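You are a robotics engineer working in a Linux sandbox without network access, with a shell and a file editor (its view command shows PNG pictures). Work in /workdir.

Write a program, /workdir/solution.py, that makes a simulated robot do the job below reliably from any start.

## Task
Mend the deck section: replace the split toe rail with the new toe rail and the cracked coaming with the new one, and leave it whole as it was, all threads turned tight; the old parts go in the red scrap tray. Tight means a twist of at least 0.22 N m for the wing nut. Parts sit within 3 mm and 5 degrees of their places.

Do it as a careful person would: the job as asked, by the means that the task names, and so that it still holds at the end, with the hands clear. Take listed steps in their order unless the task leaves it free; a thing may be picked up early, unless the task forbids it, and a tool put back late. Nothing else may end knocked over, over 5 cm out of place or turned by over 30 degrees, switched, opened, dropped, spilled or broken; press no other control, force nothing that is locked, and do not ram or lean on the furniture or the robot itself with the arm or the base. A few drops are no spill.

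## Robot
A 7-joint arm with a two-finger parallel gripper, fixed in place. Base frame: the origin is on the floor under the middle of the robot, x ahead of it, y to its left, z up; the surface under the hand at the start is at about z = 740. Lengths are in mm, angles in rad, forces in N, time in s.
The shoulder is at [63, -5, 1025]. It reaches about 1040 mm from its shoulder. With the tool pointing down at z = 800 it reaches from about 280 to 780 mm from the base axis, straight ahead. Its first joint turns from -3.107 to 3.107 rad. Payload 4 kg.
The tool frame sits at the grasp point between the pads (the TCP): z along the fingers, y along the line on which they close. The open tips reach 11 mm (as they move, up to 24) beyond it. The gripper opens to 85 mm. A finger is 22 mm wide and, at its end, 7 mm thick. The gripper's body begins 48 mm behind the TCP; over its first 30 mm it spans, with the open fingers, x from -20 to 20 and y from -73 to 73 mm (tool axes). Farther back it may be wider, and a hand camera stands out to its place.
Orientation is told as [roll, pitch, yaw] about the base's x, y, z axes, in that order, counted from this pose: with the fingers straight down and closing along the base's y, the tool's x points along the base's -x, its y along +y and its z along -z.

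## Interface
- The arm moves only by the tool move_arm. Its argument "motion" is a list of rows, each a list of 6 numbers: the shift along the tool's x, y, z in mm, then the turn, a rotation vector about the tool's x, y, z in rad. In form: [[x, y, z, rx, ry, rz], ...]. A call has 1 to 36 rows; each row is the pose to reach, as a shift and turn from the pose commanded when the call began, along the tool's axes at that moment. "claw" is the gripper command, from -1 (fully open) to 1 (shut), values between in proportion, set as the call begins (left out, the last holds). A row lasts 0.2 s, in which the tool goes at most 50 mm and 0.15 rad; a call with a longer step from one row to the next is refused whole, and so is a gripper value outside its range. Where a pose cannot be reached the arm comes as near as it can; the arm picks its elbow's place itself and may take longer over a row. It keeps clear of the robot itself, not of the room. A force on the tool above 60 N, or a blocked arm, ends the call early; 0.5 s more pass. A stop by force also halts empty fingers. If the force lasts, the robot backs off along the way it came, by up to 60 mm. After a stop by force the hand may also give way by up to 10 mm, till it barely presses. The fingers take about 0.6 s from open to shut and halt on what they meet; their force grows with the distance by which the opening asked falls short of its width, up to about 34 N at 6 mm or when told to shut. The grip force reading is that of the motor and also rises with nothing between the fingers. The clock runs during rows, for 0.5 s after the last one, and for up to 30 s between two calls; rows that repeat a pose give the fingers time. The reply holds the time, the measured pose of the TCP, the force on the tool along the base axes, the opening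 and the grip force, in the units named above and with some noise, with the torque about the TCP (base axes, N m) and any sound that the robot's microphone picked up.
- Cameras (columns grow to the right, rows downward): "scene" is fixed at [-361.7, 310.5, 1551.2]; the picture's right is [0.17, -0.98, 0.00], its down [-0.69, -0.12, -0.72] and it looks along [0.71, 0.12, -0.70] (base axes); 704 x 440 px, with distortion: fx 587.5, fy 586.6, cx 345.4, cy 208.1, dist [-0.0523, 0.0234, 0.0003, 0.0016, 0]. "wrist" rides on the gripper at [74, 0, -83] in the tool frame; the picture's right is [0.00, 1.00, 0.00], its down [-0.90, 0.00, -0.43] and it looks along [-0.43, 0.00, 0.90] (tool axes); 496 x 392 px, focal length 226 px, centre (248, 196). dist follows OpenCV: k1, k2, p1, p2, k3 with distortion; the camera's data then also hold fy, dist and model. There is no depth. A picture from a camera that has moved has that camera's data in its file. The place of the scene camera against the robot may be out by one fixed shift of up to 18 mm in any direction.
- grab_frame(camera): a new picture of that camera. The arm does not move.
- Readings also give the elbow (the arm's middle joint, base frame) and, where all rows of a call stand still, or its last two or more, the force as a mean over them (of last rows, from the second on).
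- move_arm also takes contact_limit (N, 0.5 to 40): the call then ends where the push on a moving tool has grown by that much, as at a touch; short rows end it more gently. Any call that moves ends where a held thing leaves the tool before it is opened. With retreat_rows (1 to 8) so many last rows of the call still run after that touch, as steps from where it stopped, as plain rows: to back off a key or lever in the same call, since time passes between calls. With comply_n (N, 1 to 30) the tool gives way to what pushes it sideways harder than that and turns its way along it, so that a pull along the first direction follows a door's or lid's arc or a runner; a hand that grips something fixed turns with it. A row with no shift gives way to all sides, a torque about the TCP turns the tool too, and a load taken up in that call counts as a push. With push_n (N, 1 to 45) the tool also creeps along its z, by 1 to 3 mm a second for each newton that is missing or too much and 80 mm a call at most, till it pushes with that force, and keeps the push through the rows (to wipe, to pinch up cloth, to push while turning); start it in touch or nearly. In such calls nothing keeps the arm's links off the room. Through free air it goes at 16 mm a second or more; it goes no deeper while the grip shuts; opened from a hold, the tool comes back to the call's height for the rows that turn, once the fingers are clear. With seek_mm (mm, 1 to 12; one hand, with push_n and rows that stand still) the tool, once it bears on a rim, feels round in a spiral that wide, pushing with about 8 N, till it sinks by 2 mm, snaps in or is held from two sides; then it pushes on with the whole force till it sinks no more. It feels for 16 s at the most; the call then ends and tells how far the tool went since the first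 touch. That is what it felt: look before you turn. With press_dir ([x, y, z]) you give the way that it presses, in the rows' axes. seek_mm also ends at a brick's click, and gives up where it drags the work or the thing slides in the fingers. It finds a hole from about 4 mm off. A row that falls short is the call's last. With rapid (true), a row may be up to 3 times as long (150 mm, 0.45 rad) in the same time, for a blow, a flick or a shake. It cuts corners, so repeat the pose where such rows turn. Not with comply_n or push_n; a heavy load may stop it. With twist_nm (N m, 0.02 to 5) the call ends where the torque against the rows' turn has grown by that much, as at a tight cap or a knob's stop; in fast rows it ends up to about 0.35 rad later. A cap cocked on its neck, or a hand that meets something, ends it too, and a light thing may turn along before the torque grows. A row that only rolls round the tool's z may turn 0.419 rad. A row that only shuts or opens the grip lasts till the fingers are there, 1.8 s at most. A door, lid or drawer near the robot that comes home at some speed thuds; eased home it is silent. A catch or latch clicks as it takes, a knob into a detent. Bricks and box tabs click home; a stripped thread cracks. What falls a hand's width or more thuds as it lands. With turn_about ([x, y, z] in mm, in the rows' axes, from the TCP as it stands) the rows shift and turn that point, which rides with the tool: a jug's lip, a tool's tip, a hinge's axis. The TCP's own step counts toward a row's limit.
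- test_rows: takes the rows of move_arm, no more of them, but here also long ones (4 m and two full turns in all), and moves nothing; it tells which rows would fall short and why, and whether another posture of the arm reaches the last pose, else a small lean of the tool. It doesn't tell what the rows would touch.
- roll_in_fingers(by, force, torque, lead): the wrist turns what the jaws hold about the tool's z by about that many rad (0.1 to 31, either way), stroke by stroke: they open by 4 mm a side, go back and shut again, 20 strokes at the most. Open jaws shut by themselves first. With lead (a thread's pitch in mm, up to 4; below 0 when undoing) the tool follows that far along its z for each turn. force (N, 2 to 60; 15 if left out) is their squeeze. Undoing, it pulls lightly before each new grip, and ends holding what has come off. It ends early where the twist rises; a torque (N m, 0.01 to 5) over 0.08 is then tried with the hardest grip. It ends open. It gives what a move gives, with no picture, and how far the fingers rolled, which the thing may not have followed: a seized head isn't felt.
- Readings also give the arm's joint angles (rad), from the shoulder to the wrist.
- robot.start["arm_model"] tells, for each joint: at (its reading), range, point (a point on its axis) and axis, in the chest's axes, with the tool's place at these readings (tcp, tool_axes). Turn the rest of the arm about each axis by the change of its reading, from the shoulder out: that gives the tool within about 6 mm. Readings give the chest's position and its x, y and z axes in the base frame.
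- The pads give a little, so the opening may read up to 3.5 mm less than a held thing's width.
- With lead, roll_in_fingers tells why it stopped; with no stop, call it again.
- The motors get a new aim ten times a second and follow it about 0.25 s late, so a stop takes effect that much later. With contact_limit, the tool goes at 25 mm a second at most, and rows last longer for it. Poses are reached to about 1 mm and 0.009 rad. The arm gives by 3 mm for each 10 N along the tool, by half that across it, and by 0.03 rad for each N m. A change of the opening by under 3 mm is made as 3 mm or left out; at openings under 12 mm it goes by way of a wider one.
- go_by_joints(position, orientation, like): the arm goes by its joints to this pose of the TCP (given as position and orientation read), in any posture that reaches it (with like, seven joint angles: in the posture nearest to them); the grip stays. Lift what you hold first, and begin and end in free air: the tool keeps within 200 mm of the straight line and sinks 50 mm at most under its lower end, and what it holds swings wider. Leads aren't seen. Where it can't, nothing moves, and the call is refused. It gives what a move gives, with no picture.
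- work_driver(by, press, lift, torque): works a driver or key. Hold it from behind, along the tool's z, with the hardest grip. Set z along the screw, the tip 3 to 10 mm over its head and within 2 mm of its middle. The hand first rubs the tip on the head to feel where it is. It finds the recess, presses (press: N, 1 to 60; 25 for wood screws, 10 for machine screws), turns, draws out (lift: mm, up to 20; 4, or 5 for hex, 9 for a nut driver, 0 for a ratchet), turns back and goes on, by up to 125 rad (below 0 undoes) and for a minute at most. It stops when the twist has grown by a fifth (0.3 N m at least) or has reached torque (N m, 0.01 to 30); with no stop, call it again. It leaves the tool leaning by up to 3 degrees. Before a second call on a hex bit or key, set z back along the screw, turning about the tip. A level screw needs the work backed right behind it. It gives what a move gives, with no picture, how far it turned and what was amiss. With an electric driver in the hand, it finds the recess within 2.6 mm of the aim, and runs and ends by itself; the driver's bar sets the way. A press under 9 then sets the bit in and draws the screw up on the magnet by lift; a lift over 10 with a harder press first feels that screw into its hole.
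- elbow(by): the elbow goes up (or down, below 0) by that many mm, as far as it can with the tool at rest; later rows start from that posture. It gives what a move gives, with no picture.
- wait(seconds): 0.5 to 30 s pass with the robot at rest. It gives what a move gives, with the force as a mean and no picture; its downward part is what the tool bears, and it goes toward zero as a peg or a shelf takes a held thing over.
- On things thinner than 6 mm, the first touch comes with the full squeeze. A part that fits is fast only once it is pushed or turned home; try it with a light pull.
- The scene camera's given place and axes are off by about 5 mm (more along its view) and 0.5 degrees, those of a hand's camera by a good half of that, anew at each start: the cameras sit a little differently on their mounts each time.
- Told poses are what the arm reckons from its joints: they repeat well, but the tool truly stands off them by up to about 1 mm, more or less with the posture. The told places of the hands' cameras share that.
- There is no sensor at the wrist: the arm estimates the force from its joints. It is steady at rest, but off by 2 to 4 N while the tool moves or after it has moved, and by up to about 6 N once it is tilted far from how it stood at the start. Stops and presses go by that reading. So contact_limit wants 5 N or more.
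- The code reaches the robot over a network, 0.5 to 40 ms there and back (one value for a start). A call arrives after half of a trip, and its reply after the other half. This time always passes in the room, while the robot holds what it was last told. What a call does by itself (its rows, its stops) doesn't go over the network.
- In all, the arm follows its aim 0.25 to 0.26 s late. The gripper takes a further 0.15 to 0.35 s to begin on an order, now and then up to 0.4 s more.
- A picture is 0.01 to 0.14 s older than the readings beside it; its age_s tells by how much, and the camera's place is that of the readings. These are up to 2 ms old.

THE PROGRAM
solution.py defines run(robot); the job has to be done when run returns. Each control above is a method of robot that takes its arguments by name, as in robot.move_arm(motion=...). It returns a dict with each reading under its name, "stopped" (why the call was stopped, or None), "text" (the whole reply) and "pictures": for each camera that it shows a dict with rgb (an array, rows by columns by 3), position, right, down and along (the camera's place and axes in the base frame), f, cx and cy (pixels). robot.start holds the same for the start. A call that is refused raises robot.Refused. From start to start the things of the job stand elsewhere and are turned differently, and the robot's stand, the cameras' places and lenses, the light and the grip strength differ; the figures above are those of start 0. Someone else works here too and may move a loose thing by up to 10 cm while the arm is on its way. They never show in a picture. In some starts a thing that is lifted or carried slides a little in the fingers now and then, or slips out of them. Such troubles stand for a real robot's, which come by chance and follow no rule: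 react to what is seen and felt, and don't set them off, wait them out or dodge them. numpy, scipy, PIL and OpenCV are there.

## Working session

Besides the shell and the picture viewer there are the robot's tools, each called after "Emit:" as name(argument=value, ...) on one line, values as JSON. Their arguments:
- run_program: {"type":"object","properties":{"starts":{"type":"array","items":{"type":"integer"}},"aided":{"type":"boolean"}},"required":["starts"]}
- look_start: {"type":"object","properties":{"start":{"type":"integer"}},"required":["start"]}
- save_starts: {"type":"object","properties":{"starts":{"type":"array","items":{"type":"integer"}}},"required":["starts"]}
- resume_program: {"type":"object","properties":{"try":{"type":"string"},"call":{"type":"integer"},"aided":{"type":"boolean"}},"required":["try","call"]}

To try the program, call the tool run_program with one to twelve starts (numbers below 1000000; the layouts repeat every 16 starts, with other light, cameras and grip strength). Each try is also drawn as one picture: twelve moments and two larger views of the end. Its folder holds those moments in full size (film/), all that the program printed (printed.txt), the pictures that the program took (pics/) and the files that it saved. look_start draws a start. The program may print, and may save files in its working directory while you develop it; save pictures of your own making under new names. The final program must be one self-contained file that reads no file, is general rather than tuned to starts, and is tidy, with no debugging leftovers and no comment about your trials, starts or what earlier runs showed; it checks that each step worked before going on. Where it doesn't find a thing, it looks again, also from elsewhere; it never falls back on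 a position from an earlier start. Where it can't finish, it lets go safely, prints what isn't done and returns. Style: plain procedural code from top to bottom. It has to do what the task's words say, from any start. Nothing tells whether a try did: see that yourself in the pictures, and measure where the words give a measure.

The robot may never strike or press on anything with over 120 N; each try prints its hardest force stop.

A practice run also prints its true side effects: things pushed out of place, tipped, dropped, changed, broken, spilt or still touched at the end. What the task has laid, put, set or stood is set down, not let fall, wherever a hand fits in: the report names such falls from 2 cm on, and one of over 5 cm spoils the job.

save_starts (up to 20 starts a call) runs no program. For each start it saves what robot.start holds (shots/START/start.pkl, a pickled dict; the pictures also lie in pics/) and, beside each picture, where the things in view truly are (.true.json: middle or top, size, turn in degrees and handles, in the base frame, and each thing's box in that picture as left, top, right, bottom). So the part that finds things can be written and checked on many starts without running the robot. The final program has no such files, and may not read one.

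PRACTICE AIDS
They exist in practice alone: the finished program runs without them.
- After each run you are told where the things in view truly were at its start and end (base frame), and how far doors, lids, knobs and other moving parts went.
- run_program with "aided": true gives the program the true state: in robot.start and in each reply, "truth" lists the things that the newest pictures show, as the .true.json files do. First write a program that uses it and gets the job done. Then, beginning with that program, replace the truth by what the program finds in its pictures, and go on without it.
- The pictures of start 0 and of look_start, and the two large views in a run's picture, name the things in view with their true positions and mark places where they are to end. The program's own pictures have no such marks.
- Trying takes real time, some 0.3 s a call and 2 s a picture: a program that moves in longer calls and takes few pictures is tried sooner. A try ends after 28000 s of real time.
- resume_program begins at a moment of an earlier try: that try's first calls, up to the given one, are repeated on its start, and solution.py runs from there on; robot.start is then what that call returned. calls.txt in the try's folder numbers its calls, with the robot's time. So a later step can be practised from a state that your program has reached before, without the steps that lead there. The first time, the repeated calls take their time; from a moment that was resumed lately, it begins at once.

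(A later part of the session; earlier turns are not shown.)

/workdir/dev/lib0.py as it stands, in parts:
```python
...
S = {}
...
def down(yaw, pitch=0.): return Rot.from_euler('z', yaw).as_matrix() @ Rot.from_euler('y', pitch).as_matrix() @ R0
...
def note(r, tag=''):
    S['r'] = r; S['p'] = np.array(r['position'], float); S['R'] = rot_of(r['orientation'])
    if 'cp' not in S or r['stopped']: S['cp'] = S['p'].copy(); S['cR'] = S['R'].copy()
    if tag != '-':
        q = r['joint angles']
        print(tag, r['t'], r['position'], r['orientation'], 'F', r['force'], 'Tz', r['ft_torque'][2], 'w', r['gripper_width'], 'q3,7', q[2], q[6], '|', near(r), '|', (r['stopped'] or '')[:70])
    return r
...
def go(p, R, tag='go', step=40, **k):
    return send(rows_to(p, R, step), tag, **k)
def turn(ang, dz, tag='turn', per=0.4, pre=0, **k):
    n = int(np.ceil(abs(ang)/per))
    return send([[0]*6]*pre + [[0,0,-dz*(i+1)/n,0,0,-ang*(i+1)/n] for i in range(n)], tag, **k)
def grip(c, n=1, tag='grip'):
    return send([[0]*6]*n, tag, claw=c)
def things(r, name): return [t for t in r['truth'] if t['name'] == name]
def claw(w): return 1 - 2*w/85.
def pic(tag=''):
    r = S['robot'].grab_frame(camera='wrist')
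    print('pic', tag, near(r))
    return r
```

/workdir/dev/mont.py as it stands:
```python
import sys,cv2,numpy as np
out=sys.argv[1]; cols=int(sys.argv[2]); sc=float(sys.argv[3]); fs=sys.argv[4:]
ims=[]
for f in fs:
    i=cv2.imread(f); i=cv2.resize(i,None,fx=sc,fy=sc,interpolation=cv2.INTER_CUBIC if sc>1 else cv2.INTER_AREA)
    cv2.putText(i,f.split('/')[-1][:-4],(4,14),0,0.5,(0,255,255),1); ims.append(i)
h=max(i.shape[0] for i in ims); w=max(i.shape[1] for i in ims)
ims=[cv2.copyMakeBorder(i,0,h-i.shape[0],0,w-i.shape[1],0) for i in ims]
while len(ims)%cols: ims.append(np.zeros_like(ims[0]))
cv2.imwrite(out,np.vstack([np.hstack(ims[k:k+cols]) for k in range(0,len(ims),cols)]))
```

```bash
cd /workdir; cat > dev/topmap.py <<'EOF'
import pickle,json,numpy as np,cv2
def proj(c,P):
    d=P-c['position']; z=d@c['along']; x=d@c['right']/z; y=d@c['down']/z
    if c.get('dist') is not None:
        k1,k2,p1,p2,k3=c['dist']; r2=x*x+y*y; f=1+k1*r2+k2*r2**2+k3*r2**3
        x,y=x*f+2*p1*x*y+p2*(r2+2*x*x), y*f+p1*(r2+2*y*y)+2*p2*x*y
    return c['cx']+c['f']*x, c['cy']+c.get('fy',c['f'])*y
ims=[]
for s in range(16):
    st=pickle.load(open(f'shots/{s}/start.pkl','rb')); th=json.load(open(f'shots/{s}/pics/000_scene.true.json'))['things']
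    T={t['name']:t for t in th}
    a=np.radians(T['sheet track']['yaw']); u=np.array([np.cos(a),np.sin(a),0]); v=np.array([-u[1],u[0],0])
    c=(np.array(T['sheet track']['centre'])+T['coaming cap']['centre'])/2; c[2]=740
    U,V=np.meshgrid(np.arange(-700,650,3.5),np.arange(500,-400,-3.5))
    P=c+U[...,None]*u+V[...,None]*v
    x,y=proj(st['pictures']['scene'],P)
    im=cv2.remap(st['pictures']['scene']['rgb'][...,::-1].copy(),x.astype('f4'),y.astype('f4'),1)
    px=lambda p:(int(((p-c)@u+700)/3.5),int((500-(p-c)@v)/3.5))
    cv2.circle(im,px(np.array([60,0,740.])),int(700/3.5),(0,255,0),1)
    cv2.circle(im,px(np.array([60,0,740.])),int(300/3.5),(0,255,0),1)
    for n in ['new toe rail','new coaming','split toe rail','cracked coaming']:
        t=T[n]; b=np.radians(t['yaw']); d=np.array([np.cos(b),np.sin(b),0])*160
        cv2.line(im,px(t['centre']-d),px(t['centre']+d),(255,255,0),1)
    for vv in (-150,-200,-250): cv2.line(im,px(c+v*vv-u*200),px(c+v*vv+u*200),(0,255,255),1)
    cv2.putText(im,str(s),(4,14),0,0.5,(0,255,255),1); ims.append(im)
    print(s,'deck',round(c@u),round(c@v), [(round((T[n]['centre']-c)@u),round((T[n]['centre']-c)@v),(T[n]['yaw']-T['sheet track']['yaw'])%180, round(np.hypot(T[n]['centre'][0]-60,T[n]['centre'][1]))) for n in ['new toe rail','new coaming']])
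cv2.imwrite('/tmp/a.png',np.vstack([np.hstack(ims[4*k:4*k+4]) for k in range(4)]))
EOF
python3 dev/topmap.py
```

```text
0 deck -50 522 [(-249, 66, 94.0, 644), (-352, 101, 77.0, 731)]
1 deck 100 522 [(-250, 11, 92.0, 527), (-379, 147, 112.0, 704)]
2 deck 50 572 [(-260, 20, 65.0, 605), (-414, 17, 81.0, 681)]
3 deck 100 522 [(-239, -15, 82.0, 499), (-445, 15, 102.0, 629)]
4 deck 0 622 [(-243, -124, 173.0, 538), (-356, 161, 134.0, 841)]
5 deck 50 572 [(-271, 8, 88.0, 598), (-406, 59, 123.0, 711)]
6 deck 50 572 [(-286, 13, 76.0, 609), (-391, 156, 95.0, 786)]
7 deck 150 572 [(-261, 45, 68.0, 595), (-429, 1, 69.0, 621)]
8 deck 0 572 [(-245, 132, 83.0, 721), (-380, 116, 68.0, 771)]
9 deck 150 622 [(-239, 41, 89.0, 635), (-339, 62, 90.0, 682)]
10 deck -50 572 [(-238, -1, 100.0, 623), (-367, 93, 99.0, 774)]
11 deck 50 622 [(-219, 72, 82.0, 685), (-444, 84, 153.0, 794)]
12 deck 100 522 [(-217, 123, 95.0, 623), (-413, 118, 51.0, 695)]
13 deck 50 572 [(-239, 92, 89.0, 663), (-369, 95, 106.0, 721)]
14 deck 150 572 [(-295, 93, 100.0, 651), (-413, 42, 86.0, 648)]
15 deck 0 622 [(-208, 14, 92.0, 612), (-377, 12, 72.0, 687)]
```

View /tmp/a.png

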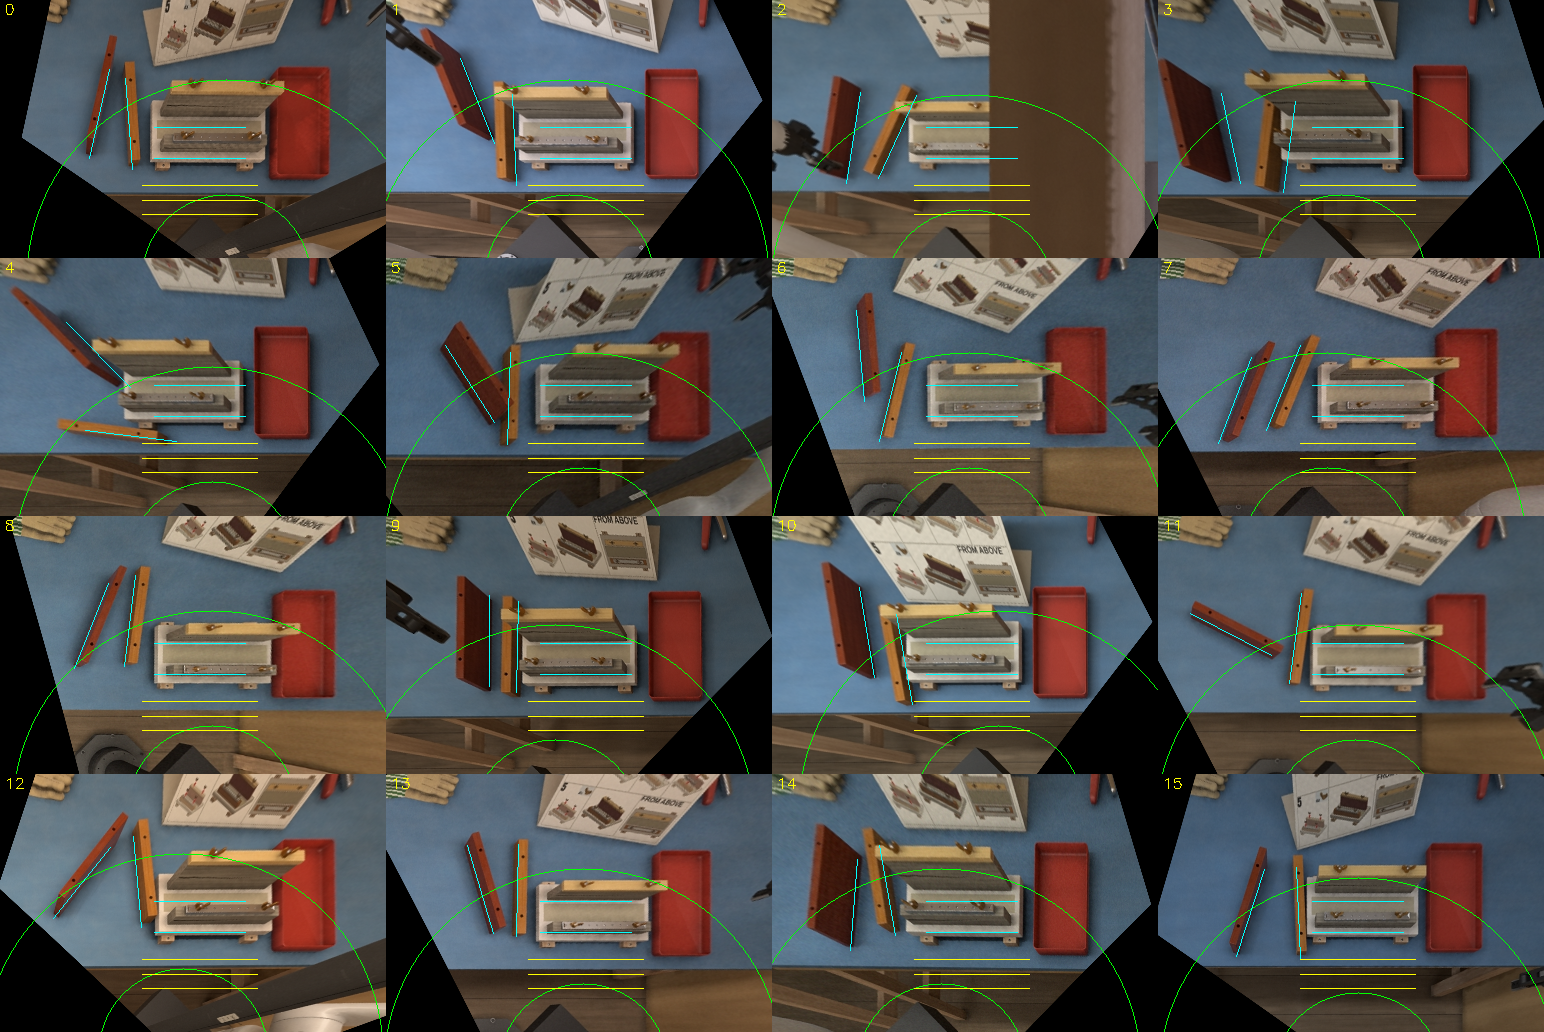

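```bash
cd /workdir; cat dev/lib0.py > solution.py; cat >> solution.py <<'EOF'
def rel(name):
    t = things(S['r'], name)
    if not t: return 'unseen'
    t = t[0]; return (np.round(S['R'].T @ (np.array(t['centre']) - S['p']),1), t['tilt'], t['yaw'])
def run(robot):
    S['robot'] = robot; S['show'] = ['new']
    note(robot.start)
    T = {t['name']: t for t in robot.start['truth']}
    tr = T['sheet track']; a = np.radians(tr['yaw'])
    u = np.array([np.cos(a), np.sin(a), 0]); v = np.array([-u[1], u[0], 0])
    c = np.array(tr['centre']); 
    go(c + [0,0,170], down(a), tag='-')
    def err(tag): print(tag, np.round([(S['p']-S['cp'])@u, (S['p']-S['cp'])@v, (S['p']-S['cp'])[2]],2), np.round(Rot.from_matrix(S['R']@S['cR'].T).as_rotvec()*1000,1), S['r']['force'])
    err('start')
    if robot.start['position'][0] < 390:
      for i in range(8): go(S['cp'] - [0,0,3], S['cR'], tag='-'); err('down')
      for d in [u,u,u,-u,-u,-u,v,v,v,-v,-v,-v]: go(S['cp'] + d*0.4, S['cR'], tag='-'); err('side')
      for d in [u,u,u,-u,-u,-u,v,v,v,-v,-v,-v]: go(S['cp'] + d*0.4 - [0,0,3], S['cR'], tag='-'); err('both')
      for d in [1,1,1,-1,-1,-1]: turn(d*0.003, 0, tag='-'); err('yaw')
    for nm, off in [('new toe rail', 40), ('new coaming', 25)]:
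        t = T[nm]; c2 = np.array(t['centre']); a2 = np.radians(t['yaw'])
        if np.cos(a2 - np.arctan2(c2[1], c2[0])) > 0: a2 -= np.pi
        R = down(a2); top = t['foot_top_z'][1]
        p = c2 + R[:,0]*off*(1 if nm == 'new toe rail' else -1); p[2] = top - 3
        h = p*1; h[:2] -= 50*p[:2]/np.linalg.norm(p[:2]); h[2] = 940
        go(h, R, claw=claw(t['size'][1]+12), tag='-'); pic()
        go(p + [0,0,50], R); go(p, R); grip(1); print(rel(nm)); pic()
        go(p + [0,0,15], R, step=8); print(rel(nm))
        for i in range(3):
            go(h + [0,0,20], R, step=30); print(rel(nm))
            turn(0.5, 0); turn(-0.5, 0); print(rel(nm))
            go(p + [0,0,15], R, step=30); print(rel(nm))
        note(robot.wait(seconds=10)); print(rel(nm)); pic()
        go(p, R, step=4); grip(claw(t['size'][1]+12)); go(p + [0,0,50], R); go(h, R)
EOF
```

```text
(no output)
```

Emit:
run_program(starts=[0,9], aided=true)

```text
start 0: the program ran to its end; ended at 106 s after 89 calls; force stops 0; side effects: none; picture: runs/008_start0/film.png
truly, at the start (base frame, mm): new toe rail middle [205.0, 627.0, 759.0], turned 49.0 degrees; sheet track middle [295.0, 366.0, 825.0], turned -45.0 degrees; new coaming middle [156.0, 725.0, 782.0], turned 32.0 degrees; coaming cap middle [373.0, 443.0, 872.0], turned -45.0 degrees; wing nut middle [224.0, 436.0, 840.0], turned -45.0 degrees; wing nut middle [366.0, 295.0, 840.0], turned -45.0 degrees; wing nut middle [302.0, 514.0, 888.0], turned -45.0 degrees; wing nut middle [443.0, 373.0, 888.0], turned -45.0 degrees; split toe rail middle [295.0, 366.0, 801.0], turned -45.0 degrees; cracked coaming middle [373.0, 443.0, 824.0], turned -45.0 degrees; red scrap tray top [583.0, 209.0, 744.0], turned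 -45.0 degrees; red scrap tray middle [583.0, 209.0, 757.0], turned -45.0 degrees
truly, at the end (base frame, mm): new toe rail middle [211.0, 623.0, 759.0], turned 46.0 degrees; sheet track middle [295.0, 366.0, 825.0], turned -45.0 degrees; new coaming middle [161.0, 644.0, 772.0], turned 46.0 degrees; coaming cap middle [373.0, 443.0, 872.0], turned -45.0 degrees; wing nut middle [224.0, 436.0, 840.0], turned -45.0 degrees; wing nut middle [366.0, 295.0, 840.0], turned -45.0 degrees; wing nut middle [302.0, 514.0, 888.0], turned -45.0 degrees; wing nut middle [443.0, 373.0, 888.0], turned -45.0 degrees; split toe rail middle [295.0, 366.0, 801.0], turned -45.0 degrees; cracked coaming middle [373.0, 443.0, 824.0], turned -45.0 degrees
  34.5, 188.3]), 60, 46.0)
go 79.9 [135.0, 711.6, 835.4] [0.001, 0.0, -2.583] F [-1.2, -0.4, -0.3] Tz -0.1 w 0.0 q3,7 0.237 -0.864 | new coami [161.0, 644.0, 772.0] 46.0 60 | 
(array([-13.8,  71. ,  63.5]), 60, 46.0)
go 81.5 [125.6, 662.0, 959.6] [0.0, 0.0, -2.583] F [-0.4, -1.6, -1.8] Tz -0.08 w 0.0 q3,7 0.23 -0.848 | new coami [161.0, 644.0, 772.0] 46.0 60 | 
(array([ 20.5,  34. , 187.6]), 60, 46.0)
turn 82.4 [124.9, 662.4, 960.5] [0.002, 0.002, -2.077] F [-1.2, -0.8, 0.8] Tz -0.09 w 0.0 q3,7 -0.113 -0.438 | new coami [161.0, 644.0, 772.0] 46.0 60 | 
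turn 83.3 [125.9, 662.2, 959.7] [-0.002, 0.0, -2.586] F [-1.3, 0.8, -0.9] Tz -0.03 w 0.0 q3,7 0.262 -0.843 | new coami [161.0, 644.0, 772.0] 46.0 60 | 
(array([ 20.2,  34.4, 187.6]), 60, 46.0)
go 84.8 [135.8, 711.7, 836.6] [0.0, 0.0, -2.583] F [-2.1, -0.7, -1.7] Tz 0.08 w 0.0 q3,7 0.243 -0.86 | new coami [161.0, 644.0, 772.0] 46.0 60 | 
(array([-14.5,  70.8,  64.6]), 60, 46.0)
go 86.4 [125.4, 662.7, 959.6] [-0.001, 0.002, -2.581] F [-0.5, -0.4, -0.2] Tz 0.01 w 0.0 q3,7 0.237 -0.846 | new coami [161.0, 644.0, 772.0] 46.0 60 | 
(array([ 19.8,  35. , 187.6]), 60, 46.0)
turn 87.3 [125.2, 662.0, 960.0] [0.002, 0.0, -2.084] F [-1.0, -0.5, -0.5] Tz -0.02 w 0.0 q3,7 -0.108 -0.443 | new coami [161.0, 644.0, 772.0] 46.0 60 | 
turn 88.2 [125.7, 662.4, 960.1] [-0.002, 0.0, -2.588] F [-1.3, 0.4, -0.5] Tz -0.09 w 0.0 q3,7 0.267 -0.843 | new coami [161.0, 644.0, 772.0] 46.0 60 | 
(array([ 20.4,  34.6, 188. ]), 60, 46.0)
go 90.0 [135.0, 710.9, 835.3] [0.002, 0.0, -2.585] F [-0.2, -1.2, 0.3] Tz 0.02 w 0.0 q3,7 0.248 -0.862 | new coami [161.0, 644.0, 772.0] 46.0 60 | 
(array([-13.3,  70.4,  63.4]), 60, 46.0)
 100.5 [134.8, 711.1, 835.7] [0.0, 0.0, -2.583] F [-0.1, -2.1, 0.7] Tz 0.0 w 0.0 q3,7 0.248 -0.862 | new coami [161.0, 644.0, 772.0] 46.0 60 | 
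(array([-13.3,  70.8,  63.7]), 60, 46.0)
pic  new coami [161.0, 644.0, 772.0] 46.0 60
go 101.9 [135.0, 711.4, 820.5] [0.002, 0.0, -2.583] F [-0.4, 0.2, -1.2] Tz 0.07 w 0.0 q3,7 0.246 -0.857 | new coami [161.0, 644.0, 772.0] 46.0 60 | 
grip 103.2 [134.9, 711.4, 820.5] [0.002, 0.0, -2.583] F [-0.1, -0.1, -1.1] Tz 0.03 w 36.0 q3,7 0.246 -0.857 | new coami [161.0, 644.0, 772.0] 46.0 60 | 
go 104.1 [134.6, 711.8, 871.5] [0.0, 0.002, -2.583] F [-1.8, 0.3, -1.4] Tz -0.12 w 36.0 q3,7 0.244 -0.881 | new coami [161.0, 644.0, 772.0] 46.0 60 | 
go 106.0 [126.6, 662.6, 938.5] [0.002, 0.0, -2.583] F [0.0, -0.6, -1.8] Tz -0.04 w 36.0 q3,7 0.241 -0.84 | new coami [161.0, 644.0, 772.0] 46.0 60 |

start 9: the program ran to its end; ended at 77 s after 51 calls; force stops 0; side effects: none; picture: runs/008_start9/film.png
truly, at the start (base frame, mm): new toe rail middle [406.0, 532.0, 759.0], turned 44.0 degrees; sheet track middle [507.0, 295.0, 825.0], turned -45.0 degrees; new coaming middle [350.0, 617.0, 782.0], turned -135.0 degrees; coaming cap middle [585.0, 373.0, 872.0], turned -45.0 degrees; wing nut middle [436.0, 366.0, 840.0], turned -45.0 degrees; wing nut middle [578.0, 224.0, 840.0], turned -45.0 degrees; wing nut middle [514.0, 443.0, 888.0], turned -45.0 degrees; wing nut middle [655.0, 302.0, 888.0], turned -45.0 degrees; split toe rail middle [507.0, 295.0, 801.0], turned -45.0 degrees; cracked coaming middle [585.0, 373.0, 824.0], turned -45.0 degrees; red scrap tray top [795.0, 138.0, 744.0], turned -45.0 degrees
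truly, at the end (base frame, mm): new toe rail middle [406.0, 532.0, 759.0], turned 44.0 degrees; sheet track middle [507.0, 295.0, 825.0], turned -45.0 degrees; new coaming middle [351.0, 617.0, 782.0], turned -135.0 degrees; coaming cap middle [585.0, 373.0, 872.0], turned -45.0 degrees; wing nut middle [436.0, 366.0, 840.0], turned -45.0 degrees; wing nut middle [578.0, 224.0, 840.0], turned -45.0 degrees; wing nut middle [514.0, 443.0, 888.0], turned -45.0 degrees; wing nut middle [655.0, 302.0, 888.0], turned -45.0 degrees; split toe rail middle [507.0, 295.0, 801.0], turned -45.0 degrees; cracked coaming middle [585.0, 373.0, 824.0], turned -45.0 degrees; red scrap tray top [795.0, 138.0, 744.0], turned -45.0 degrees
51.9 [332.8, 599.2, 835.8] [-0.002, 0.002, -2.351] F [-0.3, 0.0, -3.8] Tz -0.12 w 24.0 q3,7 0.25 -0.243 | new coami [351.0, 617.0, 797.0] -135.0 0 | 
(array([25.4,  0.5, 38.8]), 0, -135.0)
go 53.6 [307.7, 555.5, 960.2] [-0.002, 0.0, -2.351] F [-0.1, 0.6, -4.5] Tz -0.08 w 24.0 q3,7 0.284 -0.243 | new coami [326.0, 574.0, 921.0] -135.0 0 | 
(array([26. ,  0.1, 39.2]), 0, -135.0)
turn 54.7 [307.9, 556.0, 960.3] [-0.002, -0.002, -1.863] F [0.6, 0.5, -4.2] Tz -0.04 w 24.0 q3,7 -0.115 0.086 | new coami [315.0, 580.0, 921.0] -107.0 0 | 
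turn 55.7 [308.1, 555.7, 959.9] [0.0, 0.002, -2.354] F [0.3, 0.4, -4.4] Tz -0.03 w 24.0 q3,7 0.291 -0.243 | new coami [326.0, 574.0, 920.0] -135.0 0 | 
(array([25.5, -0.2, 40. ]), 0, -135.0)
go 57.2 [332.9, 599.9, 836.5] [0.0, 0.004, -2.351] F [1.3, -0.2, -3.2] Tz -0.06 w 24.0 q3,7 0.257 -0.241 | new coami [351.0, 618.0, 797.0] -135.0 0 | 
(array([25.4,  0.1, 39.6]), 0, -135.0)
go 58.7 [308.0, 555.3, 959.4] [0.002, -0.002, -2.351] F [-0.3, 1.2, -4.5] Tz -0.04 w 24.0 q3,7 0.29 -0.243 | new coami [326.0, 573.0, 920.0] -135.0 0 | 
(array([25.3,  0.3, 39.4]), 0, -135.0)
turn 59.7 [308.3, 556.3, 959.9] [-0.002, -0.002, -1.861] F [0.1, 0.4, -4.1] Tz 0.0 w 24.0 q3,7 -0.112 0.087 | new coami [315.0, 580.0, 920.0] -107.0 0 | 
turn 60.6 [307.6, 556.2, 959.5] [-0.002, -0.003, -2.352] F [-0.7, 1.1, -4.8] Tz 0.06 w 24.0 q3,7 0.291 -0.243 | new coami [325.0, 574.0, 920.0] -135.0 0 | 
(array([25. , -0.1, 39.4]), 0, -135.0)
go 62.1 [332.7, 599.2, 835.6] [-0.002, -0.002, -2.351] F [0.0, 1.6, -4.5] Tz 0.05 w 24.0 q3,7 0.255 -0.239 | new coami [350.0, 617.0, 796.0] -135.0 0 | 
(array([24.9, -0.1, 39.6]), 0, -135.0)
 72.7 [332.4, 599.2, 835.8] [-0.002, -0.003, -2.351] F [-1.7, 0.2, -5.4] Tz 0.02 w 24.0 q3,7 0.257 -0.239 | new coami [350.0, 617.0, 796.0] -135.0 0 | 
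(array([25.2,  0.1, 39.7]), 0, -135.0)
pic  new coami [350.0, 617.0, 796.0] -135.0 0
go 74.0 [332.6, 599.5, 821.5] [-0.002, 0.002, -2.358] F [-0.3, 0.5, -2.4] Tz -0.11 w 24.0 q3,7 0.253 -0.243 | new coami [350.0, 618.0, 782.0] -135.0 0 | 
grip 75.0 [332.7, 599.4, 820.9] [-0.002, 0.0, -2.358] F [-0.4, -0.5, -0.5] Tz -0.06 w 36.7 q3,7 0.253 -0.243 | new coami [351.0, 617.0, 782.0] -135.0 0 | 
go 75.9 [332.8, 600.1, 870.9] [-0.002, 0.002, -2.358] F [0.5, 1.3, 0.0] Tz -0.1 w 36.7 q3,7 0.255 -0.257 | new coami [351.0, 617.0, 782.0] -135.0 0 | 
go 77.0 [307.9, 555.2, 940.2] [-0.004, 0.002, -2.358] F [-0.1, 0.4, -0.9] Tz -0.09 w 36.7 q3,7 0.29 -0.239 | new coami [351.0, 617.0, 782.0] -135.0 0 |
```

```bash
cd /workdir; D=$(ls -d runs/*start0 | tail -1); echo $D; cut -c1-170 $D/printed.txt | grep -v '^$' | grep -v '^turn\|^go' 
```

```text
runs/008_start0
 0.0 [385.9, 250.4, 1117.9] [0.0, -0.002, -0.002] F [0.0, 0.0, 0.0] Tz 0.0 w 85.2 q3,7 -0.188 2.443 | new toe r [205.0, 627.0, 759.0] 49.0 0 | 
start [-0.35 -0.21  0.2 ] [-4.2 -1.4 -0.6] [-0.1, 0.6, -1.5]
down [-0.   -0.14  0.7 ] [-2.8  0.  -0.6] [-1.0, -0.4, -0.7]
down [-0.14  0.    0.  ] [-2.8  0.  -0.6] [-1.2, -2.0, 0.0]
down [-0.42  0.    0.4 ] [-2.8  0.  -0.6] [-2.0, -1.2, 0.1]
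down [-0.35  0.07  0.1 ] [-2.8  0.  -0.6] [-0.8, -1.1, 0.0]
down [-0.28  0.14 -0.2 ] [-2.8  0.  -0.6] [-0.8, -1.2, 0.2]
down [-0.21  0.21  0.6 ] [-2.8  0.  -0.6] [-0.6, -1.8, 0.4]
down [-0.21 -0.07  0.  ] [-2.8  0.  -0.6] [-1.2, -1.2, 0.3]
down [ 0.49 -0.49 -0.1 ] [-2.8  0.  -0.6] [-1.8, -2.5, -1.0]
side [-0.54  0.    0.3 ] [-2.8  0.  -0.6] [-2.1, -2.1, -1.6]
side [-0.16 -0.64  0.2 ] [-2.8  0.  -0.6] [-2.5, -2.7, -2.0]
side [-0.71 -0.64  0.4 ] [-2.8  0.  -0.6] [-2.6, -2.6, -2.0]
side [-0.31 -0.64  0.3 ] [-2.8  0.  -0.6] [-2.7, -2.7, -2.1]
side [ 0.09 -0.64  0.3 ] [-2.8  0.  -0.6] [-2.7, -2.7, -1.9]
side [-0.14  0.    0.4 ] [-2.8  0.  -0.6] [-1.7, -2.4, -1.4]
side [-0.  -0.4  0.4] [-2.8  0.  -0.6] [-1.6, -2.3, -1.3]
side [-0.  -0.8  0.4] [-2.8  0.  -0.6] [-1.6, -2.3, -1.4]
side [-0.42  0.21  0.4 ] [-2.8  0.  -0.6] [-1.3, -2.0, -1.5]
side [-0.   -0.38  0.5 ] [-1.4 -1.4 -0.6] [-0.3, -3.0, -2.1]
side [0.   0.02 0.2 ] [-2.8  0.  -0.6] [-0.5, -3.2, -2.3]
side [-1.06 -0.35 -0.1 ] [-2.8  0.  -0.6] [-1.1, -2.6, -1.6]
both [ 0.24 -0.35 -0.2 ] [-2.8  0.  -0.6] [-1.6, -2.2, -0.7]
both [-0.09 -0.28  0.4 ] [-2.8  0.  -0.6] [-1.5, -1.4, 0.5]
both [-0.49 -0.28  0.2 ] [-2.8  0.  -0.6] [-1.4, -2.5, 1.5]
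both [-0.09  0.   -0.2 ] [-2.8  0.  -0.6] [-1.8, -2.7, 1.1]
both [-0.26 -1.13 -0.4 ] [-2.8  0.  -0.6] [-2.3, -1.0, 0.8]
both [-0.   -0.42  0.6 ] [-2.8  0.  -0.6] [-2.0, -1.7, 1.1]
both [ 0.07 -0.61 -0.1 ] [-2.8  0.  -0.6] [-0.8, -0.7, 1.2]
both [-0.   -0.66  0.4 ] [-2.8  0.  -0.6] [-1.3, -1.1, 0.5]
both [-0.   -1.06  0.1 ] [-2.8  0.  -0.6] [-1.0, -0.7, -0.2]
both [-0.21 -0.45 -0.1 ] [-2.8  0.  -0.6] [-2.0, -0.9, -0.3]
both [-0.42 -0.4   0.1 ] [-2.8 -0.   1.4] [-1.6, -0.8, -0.8]
both [-0.49 -0.64  0.  ] [-2.8 -0.   1.4] [-1.6, -1.9, -0.7]
yaw [-0.21 -0.21  0.5 ] [-2.8 -0.  -2.6] [-1.5, -1.8, -0.6]
yaw [-0.28 -0.28  0.5 ] [-2.8 -0.   4.4] [-1.5, -1.2, -0.5]
yaw [-0.28 -0.28  0.4 ] [-2.8 -0.  -0.6] [-1.6, -1.4, -0.4]
yaw [-0.28 -0.28  0.5 ] [-2.8 -0.   2.4] [-1.6, -1.3, -0.4]
yaw [-0.28 -0.28  0.5 ] [-2.8 -0.   5.4] [-1.4, -1.4, -0.4]
yaw [-0.28 -0.28  0.5 ] [-2.1 -0.7  0.4] [-1.5, -1.1, -0.8]
pic  new toe r [205.0, 627.0, 759.0] 49.0 0
grip 35.9 [230.7, 656.9, 775.4] [-0.001, -0.002, -2.285] F [-0.3, -0.6, 0.4] Tz 0.18 w 32.0 q3,7 0.199 -0.372 | new toe r [205.0, 627.0, 759.0] 49.0 0 | 
(array([-39.4,   0.2,  16.5]), 0, 49.0)
pic  new toe r [205.0, 627.0, 759.0] 49.0 0
(array([-39.5,   0. ,  16.9]), 0, 49.0)
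(array([-39.4,  -0.1,  16. ]), 0, 49.0)
(array([-39.7,  -0.5,  16.9]), 0, 49.0)
(array([-39.8,  -0.5,  16.4]), 0, 49.0)
(array([-39.8,  -0.1,  16.4]), 0, 49.0)
(array([-39.3,  -0.1,  17. ]), 0, 49.0)
(array([-39.6,  -0. ,  17. ]), 0, 49.0)
(array([-39.8,  -0.2,  16.3]), 0, 49.0)
(array([-39.7,   0.2,  16.5]), 0, 49.0)
(array([-39.3,  -0.7,  16.8]), 0, 49.0)
 64.3 [230.2, 656.4, 790.2] [-0.002, -0.002, -2.281] F [0.7, -1.5, -0.6] Tz 0.03 w 32.0 q3,7 0.169 -0.382 | new toe r [204.0, 627.0, 774.0] 49.0 0 | 
(array([-39.3,  -0.7,  16.3]), 0, 49.0)
pic  new toe r [204.0, 627.0, 774.0] 49.0 0
grip 66.8 [230.6, 657.3, 775.6] [-0.002, -0.002, -2.287] F [0.1, -2.4, -0.6] Tz 0.04 w 44.4 q3,7 0.168 -0.387 | new toe r [205.0, 628.0, 759.0] 49.0 0 | 
pic  new coami [156.0, 725.0, 782.0] 32.0 0
grip 73.6 [133.7, 711.2, 821.2] [0.002, 0.0, -2.58] F [-1.3, -1.8, 0.5] Tz 0.13 w 24.0 q3,7 0.232 -0.859 | new coami [156.0, 725.0, 782.0] 32.0 0 | 
(array([26.2,  0.1, 39.2]), 0, 32.0)
pic  new coami [156.0, 725.0, 782.0] 32.0 0
(array([26.5, -0.4, 39.3]), 0, 32.0)
(array([25.8, -0.5, 39.3]), 0, 32.0)
(array([ 20.7,  34.5, 188.3]), 60, 46.0)
(array([-13.8,  71. ,  63.5]), 60, 46.0)
(array([ 20.5,  34. , 187.6]), 60, 46.0)
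(array([ 20.2,  34.4, 187.6]), 60, 46.0)
(array([-14.5,  70.8,  64.6]), 60, 46.0)
(array([ 19.8,  35. , 187.6]), 60, 46.0)
(array([ 20.4,  34.6, 188. ]), 60, 46.0)
(array([-13.3,  70.4,  63.4]), 60, 46.0)
 100.5 [134.8, 711.1, 835.7] [0.0, 0.0, -2.583] F [-0.1, -2.1, 0.7] Tz 0.0 w 0.0 q3,7 0.248 -0.862 | new coami [161.0, 644.0, 772.0] 46.0 60 | 
(array([-13.3,  70.8,  63.7]), 60, 46.0)
pic  new coami [161.0, 644.0, 772.0] 46.0 60
grip 103.2 [134.9, 711.4, 820.5] [0.002, 0.0, -2.583] F [-0.1, -0.1, -1.1] Tz 0.03 w 36.0 q3,7 0.246 -0.857 | new coami [161.0, 644.0, 772.0] 46.0 60 | 
```

```bash
cd /workdir; grep -A9 '^grip 73.6' runs/008_start0/printed.txt | cut -c1-250; P=runs/008_start0/pics; ls $P; python3 dev/mont.py /tmp/a.png 3 1 $(ls $P/*wrist.png | tail -6)
```

```text
grip 73.6 [133.7, 711.2, 821.2] [0.002, 0.0, -2.58] F [-1.3, -1.8, 0.5] Tz 0.13 w 24.0 q3,7 0.232 -0.859 | new coami [156.0, 725.0, 782.0] 32.0 0 | 
(array([26.2,  0.1, 39.2]), 0, 32.0)
pic  new coami [156.0, 725.0, 782.0] 32.0 0
go 74.5 [133.9, 710.8, 835.4] [0.002, -0.005, -2.581] F [-3.2, -2.5, -3.4] Tz 0.03 w 24.0 q3,7 0.23 -0.862 | new coami [156.0, 725.0, 796.0] 32.0 0 | 
(array([26.5, -0.4, 39.3]), 0, 32.0)
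go 76.2 [124.5, 662.0, 960.4] [0.002, -0.004, -2.581] F [-1.4, -1.5, -3.8] Tz 0.12 w 24.0 q3,7 0.225 -0.85 | new coami [146.0, 676.0, 921.0] 32.0 0 | 
(array([25.8, -0.5, 39.3]), 0, 32.0)
turn 77.3 [124.8, 662.5, 959.8] [0.002, 0.0, -2.084] F [-0.8, 0.0, 0.1] Tz -0.03 w 0.0 q3,7 -0.105 -0.443 | new coami [161.0, 644.0, 772.0] 46.0 60 | stopped in row 2: the held thing left the tool; the commanded pose is 
turn 78.3 [125.1, 662.3, 960.3] [0.0, 0.0, -2.583] F [-1.4, -0.4, 0.5] Tz 0.04 w 0.0 q3,7 0.255 -0.843 | new coami [161.0, 644.0, 772.0] 46.0 60 | 
(array([ 20.7,  34.5, 188.3]), 60, 46.0)
000_scene.json
000_scene.png
000_wrist.json
000_wrist.png
047_wrist.json
047_wrist.png
051_wrist.json
051_wrist.png
070_wrist.json
070_wrist.png
077_wrist.json
077_wrist.png
081_wrist.json
081_wrist.png
100_wrist.json
100_wrist.png
```

View /tmp/a.png

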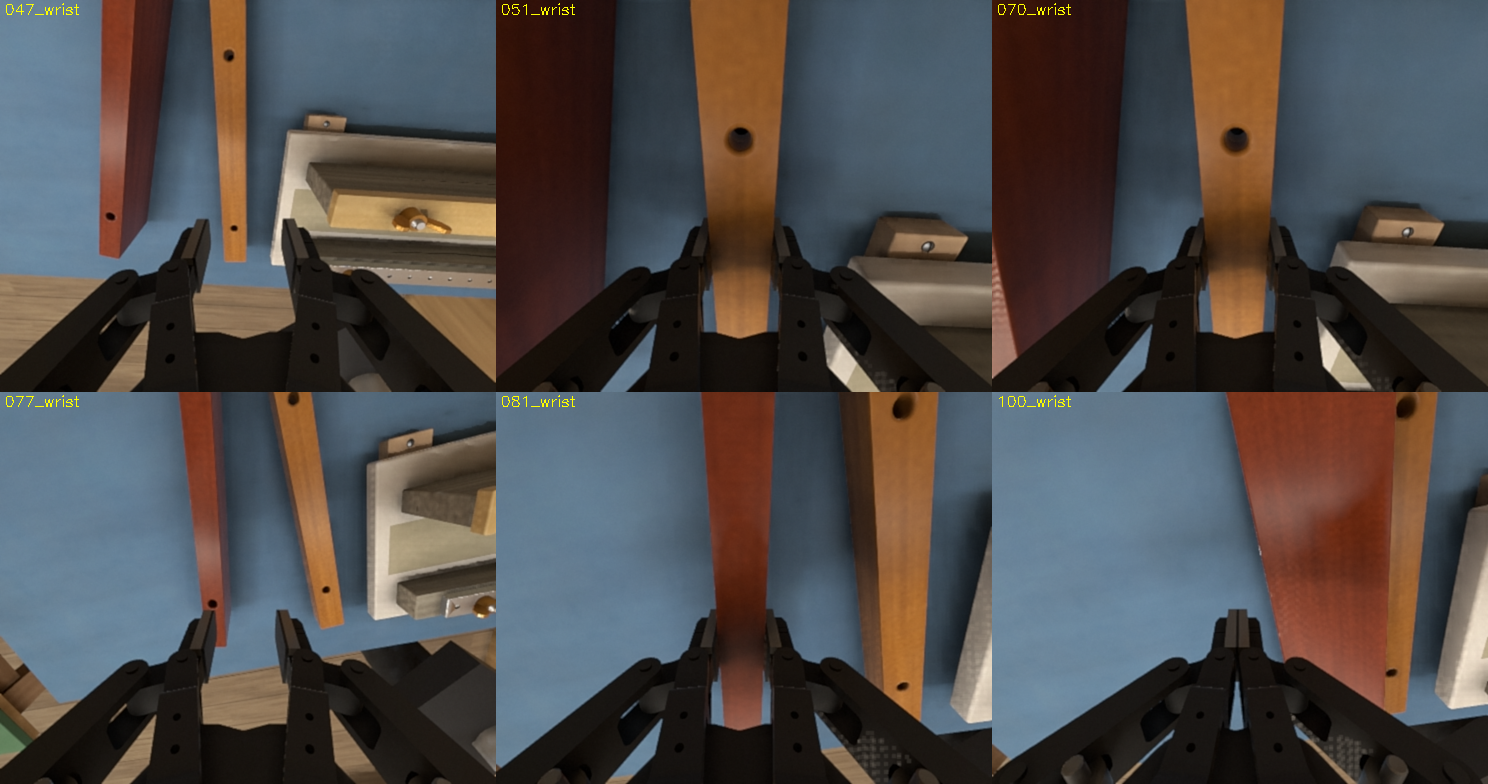

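```bash
cd /workdir; cat dev/lib0.py > solution.py; cat >> solution.py <<'EOF'
def rel(name):
    t = things(S['r'], name)
    if not t: return np.zeros(3), -1
    t = t[0]; return np.round(S['R'].T @ (np.array(t['centre']) - S['p']),1), t['tilt']
def run(robot):
    S['robot'] = robot; S['show'] = ['new']
    note(robot.start, '-')
    T = {t['name']: t for t in robot.start['truth']}
    for rep in range(2):
      for nm, off in [('new toe rail', 0), ('new coaming', 0)]:
        t = T[nm]
        for k in range(2):
            c2 = np.array(t['centre']); a2 = np.radians(t['yaw'])
            if np.cos(a2 - np.arctan2(c2[1], c2[0])) > 0: a2 -= np.pi
            R = down(a2); top = t['foot_top_z'][1]
            p = c2 + R[:,0]*off; p[2] = top - 3
            h = p*1; h[:2] -= 40*p[:2]/np.linalg.norm(p[:2]); h[2] = 940
            y0 = S['r']['orientation'][2]
            if rep == 0 and k == 0 and nm == 'new toe rail':
                robot.go_by_joints(position=list(h + [0,0,60]), orientation=[0,0,a2], like=[np.arctan2(h[1], h[0]), .8, 0, 1, 0, 1.3, 0]); del S['cp']; note(robot.wait(seconds=.5), '-')
            go(h, R, claw=claw(t['size'][1]+12), tag='-'); r = robot.grab_frame(camera='wrist')
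            t2 = things(r, nm)[0]
            if np.linalg.norm(np.array(t2['centre']) - T[nm]['centre']) > 4: print('MOVED', nm, T[nm]['centre'], T[nm]['yaw'], t2)
            t = T[nm] = t2
        if t['tilt'] > 5: continue
        go(p + [0,0,50], R, tag='-'); go(p, R, tag='-'); grip(1, tag='-'); ref = rel(nm)[0]; print('took', nm, S['r']['t'], ref, S['r']['gripper_width'])
        def chk(tag):
            nonlocal ref
            x, tilt = rel(nm)
            if np.linalg.norm(x-ref) > 1.5 or tilt or S['r']['stopped']: print('  ', tag, S['r']['t'], x - ref, tilt, S['r']['gripper_width'], 'h', round(S['p'][2]-p[2]), (S['r']['stopped'] or '')[:50]); ref = x
            return S['r']['gripper_width'] < 5
        seq = [p + [0,0,10], p + [0,0,30], p + [0,0,60], h, 0.4, -0.4, h + [-60,-60,0], h, 0.4, -0.4, p + [0,0,60], p+[0,0,10]]
        for i, s in enumerate(seq):
            if isinstance(s, float): turn(s, 0, per=0.08, tag='-')
            else: go(s, R, step=20, tag='-')
            if chk(i): break
        else: go(p, R, step=4, tag='-')
        grip(claw(t['size'][1]+12), tag='-'); go(S['p'] + [0,0,40], R, tag='-'); go(h, R, tag='-')
        T[nm] = things(S['r'], nm)[0]
EOF
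```

```text
(no output)
```

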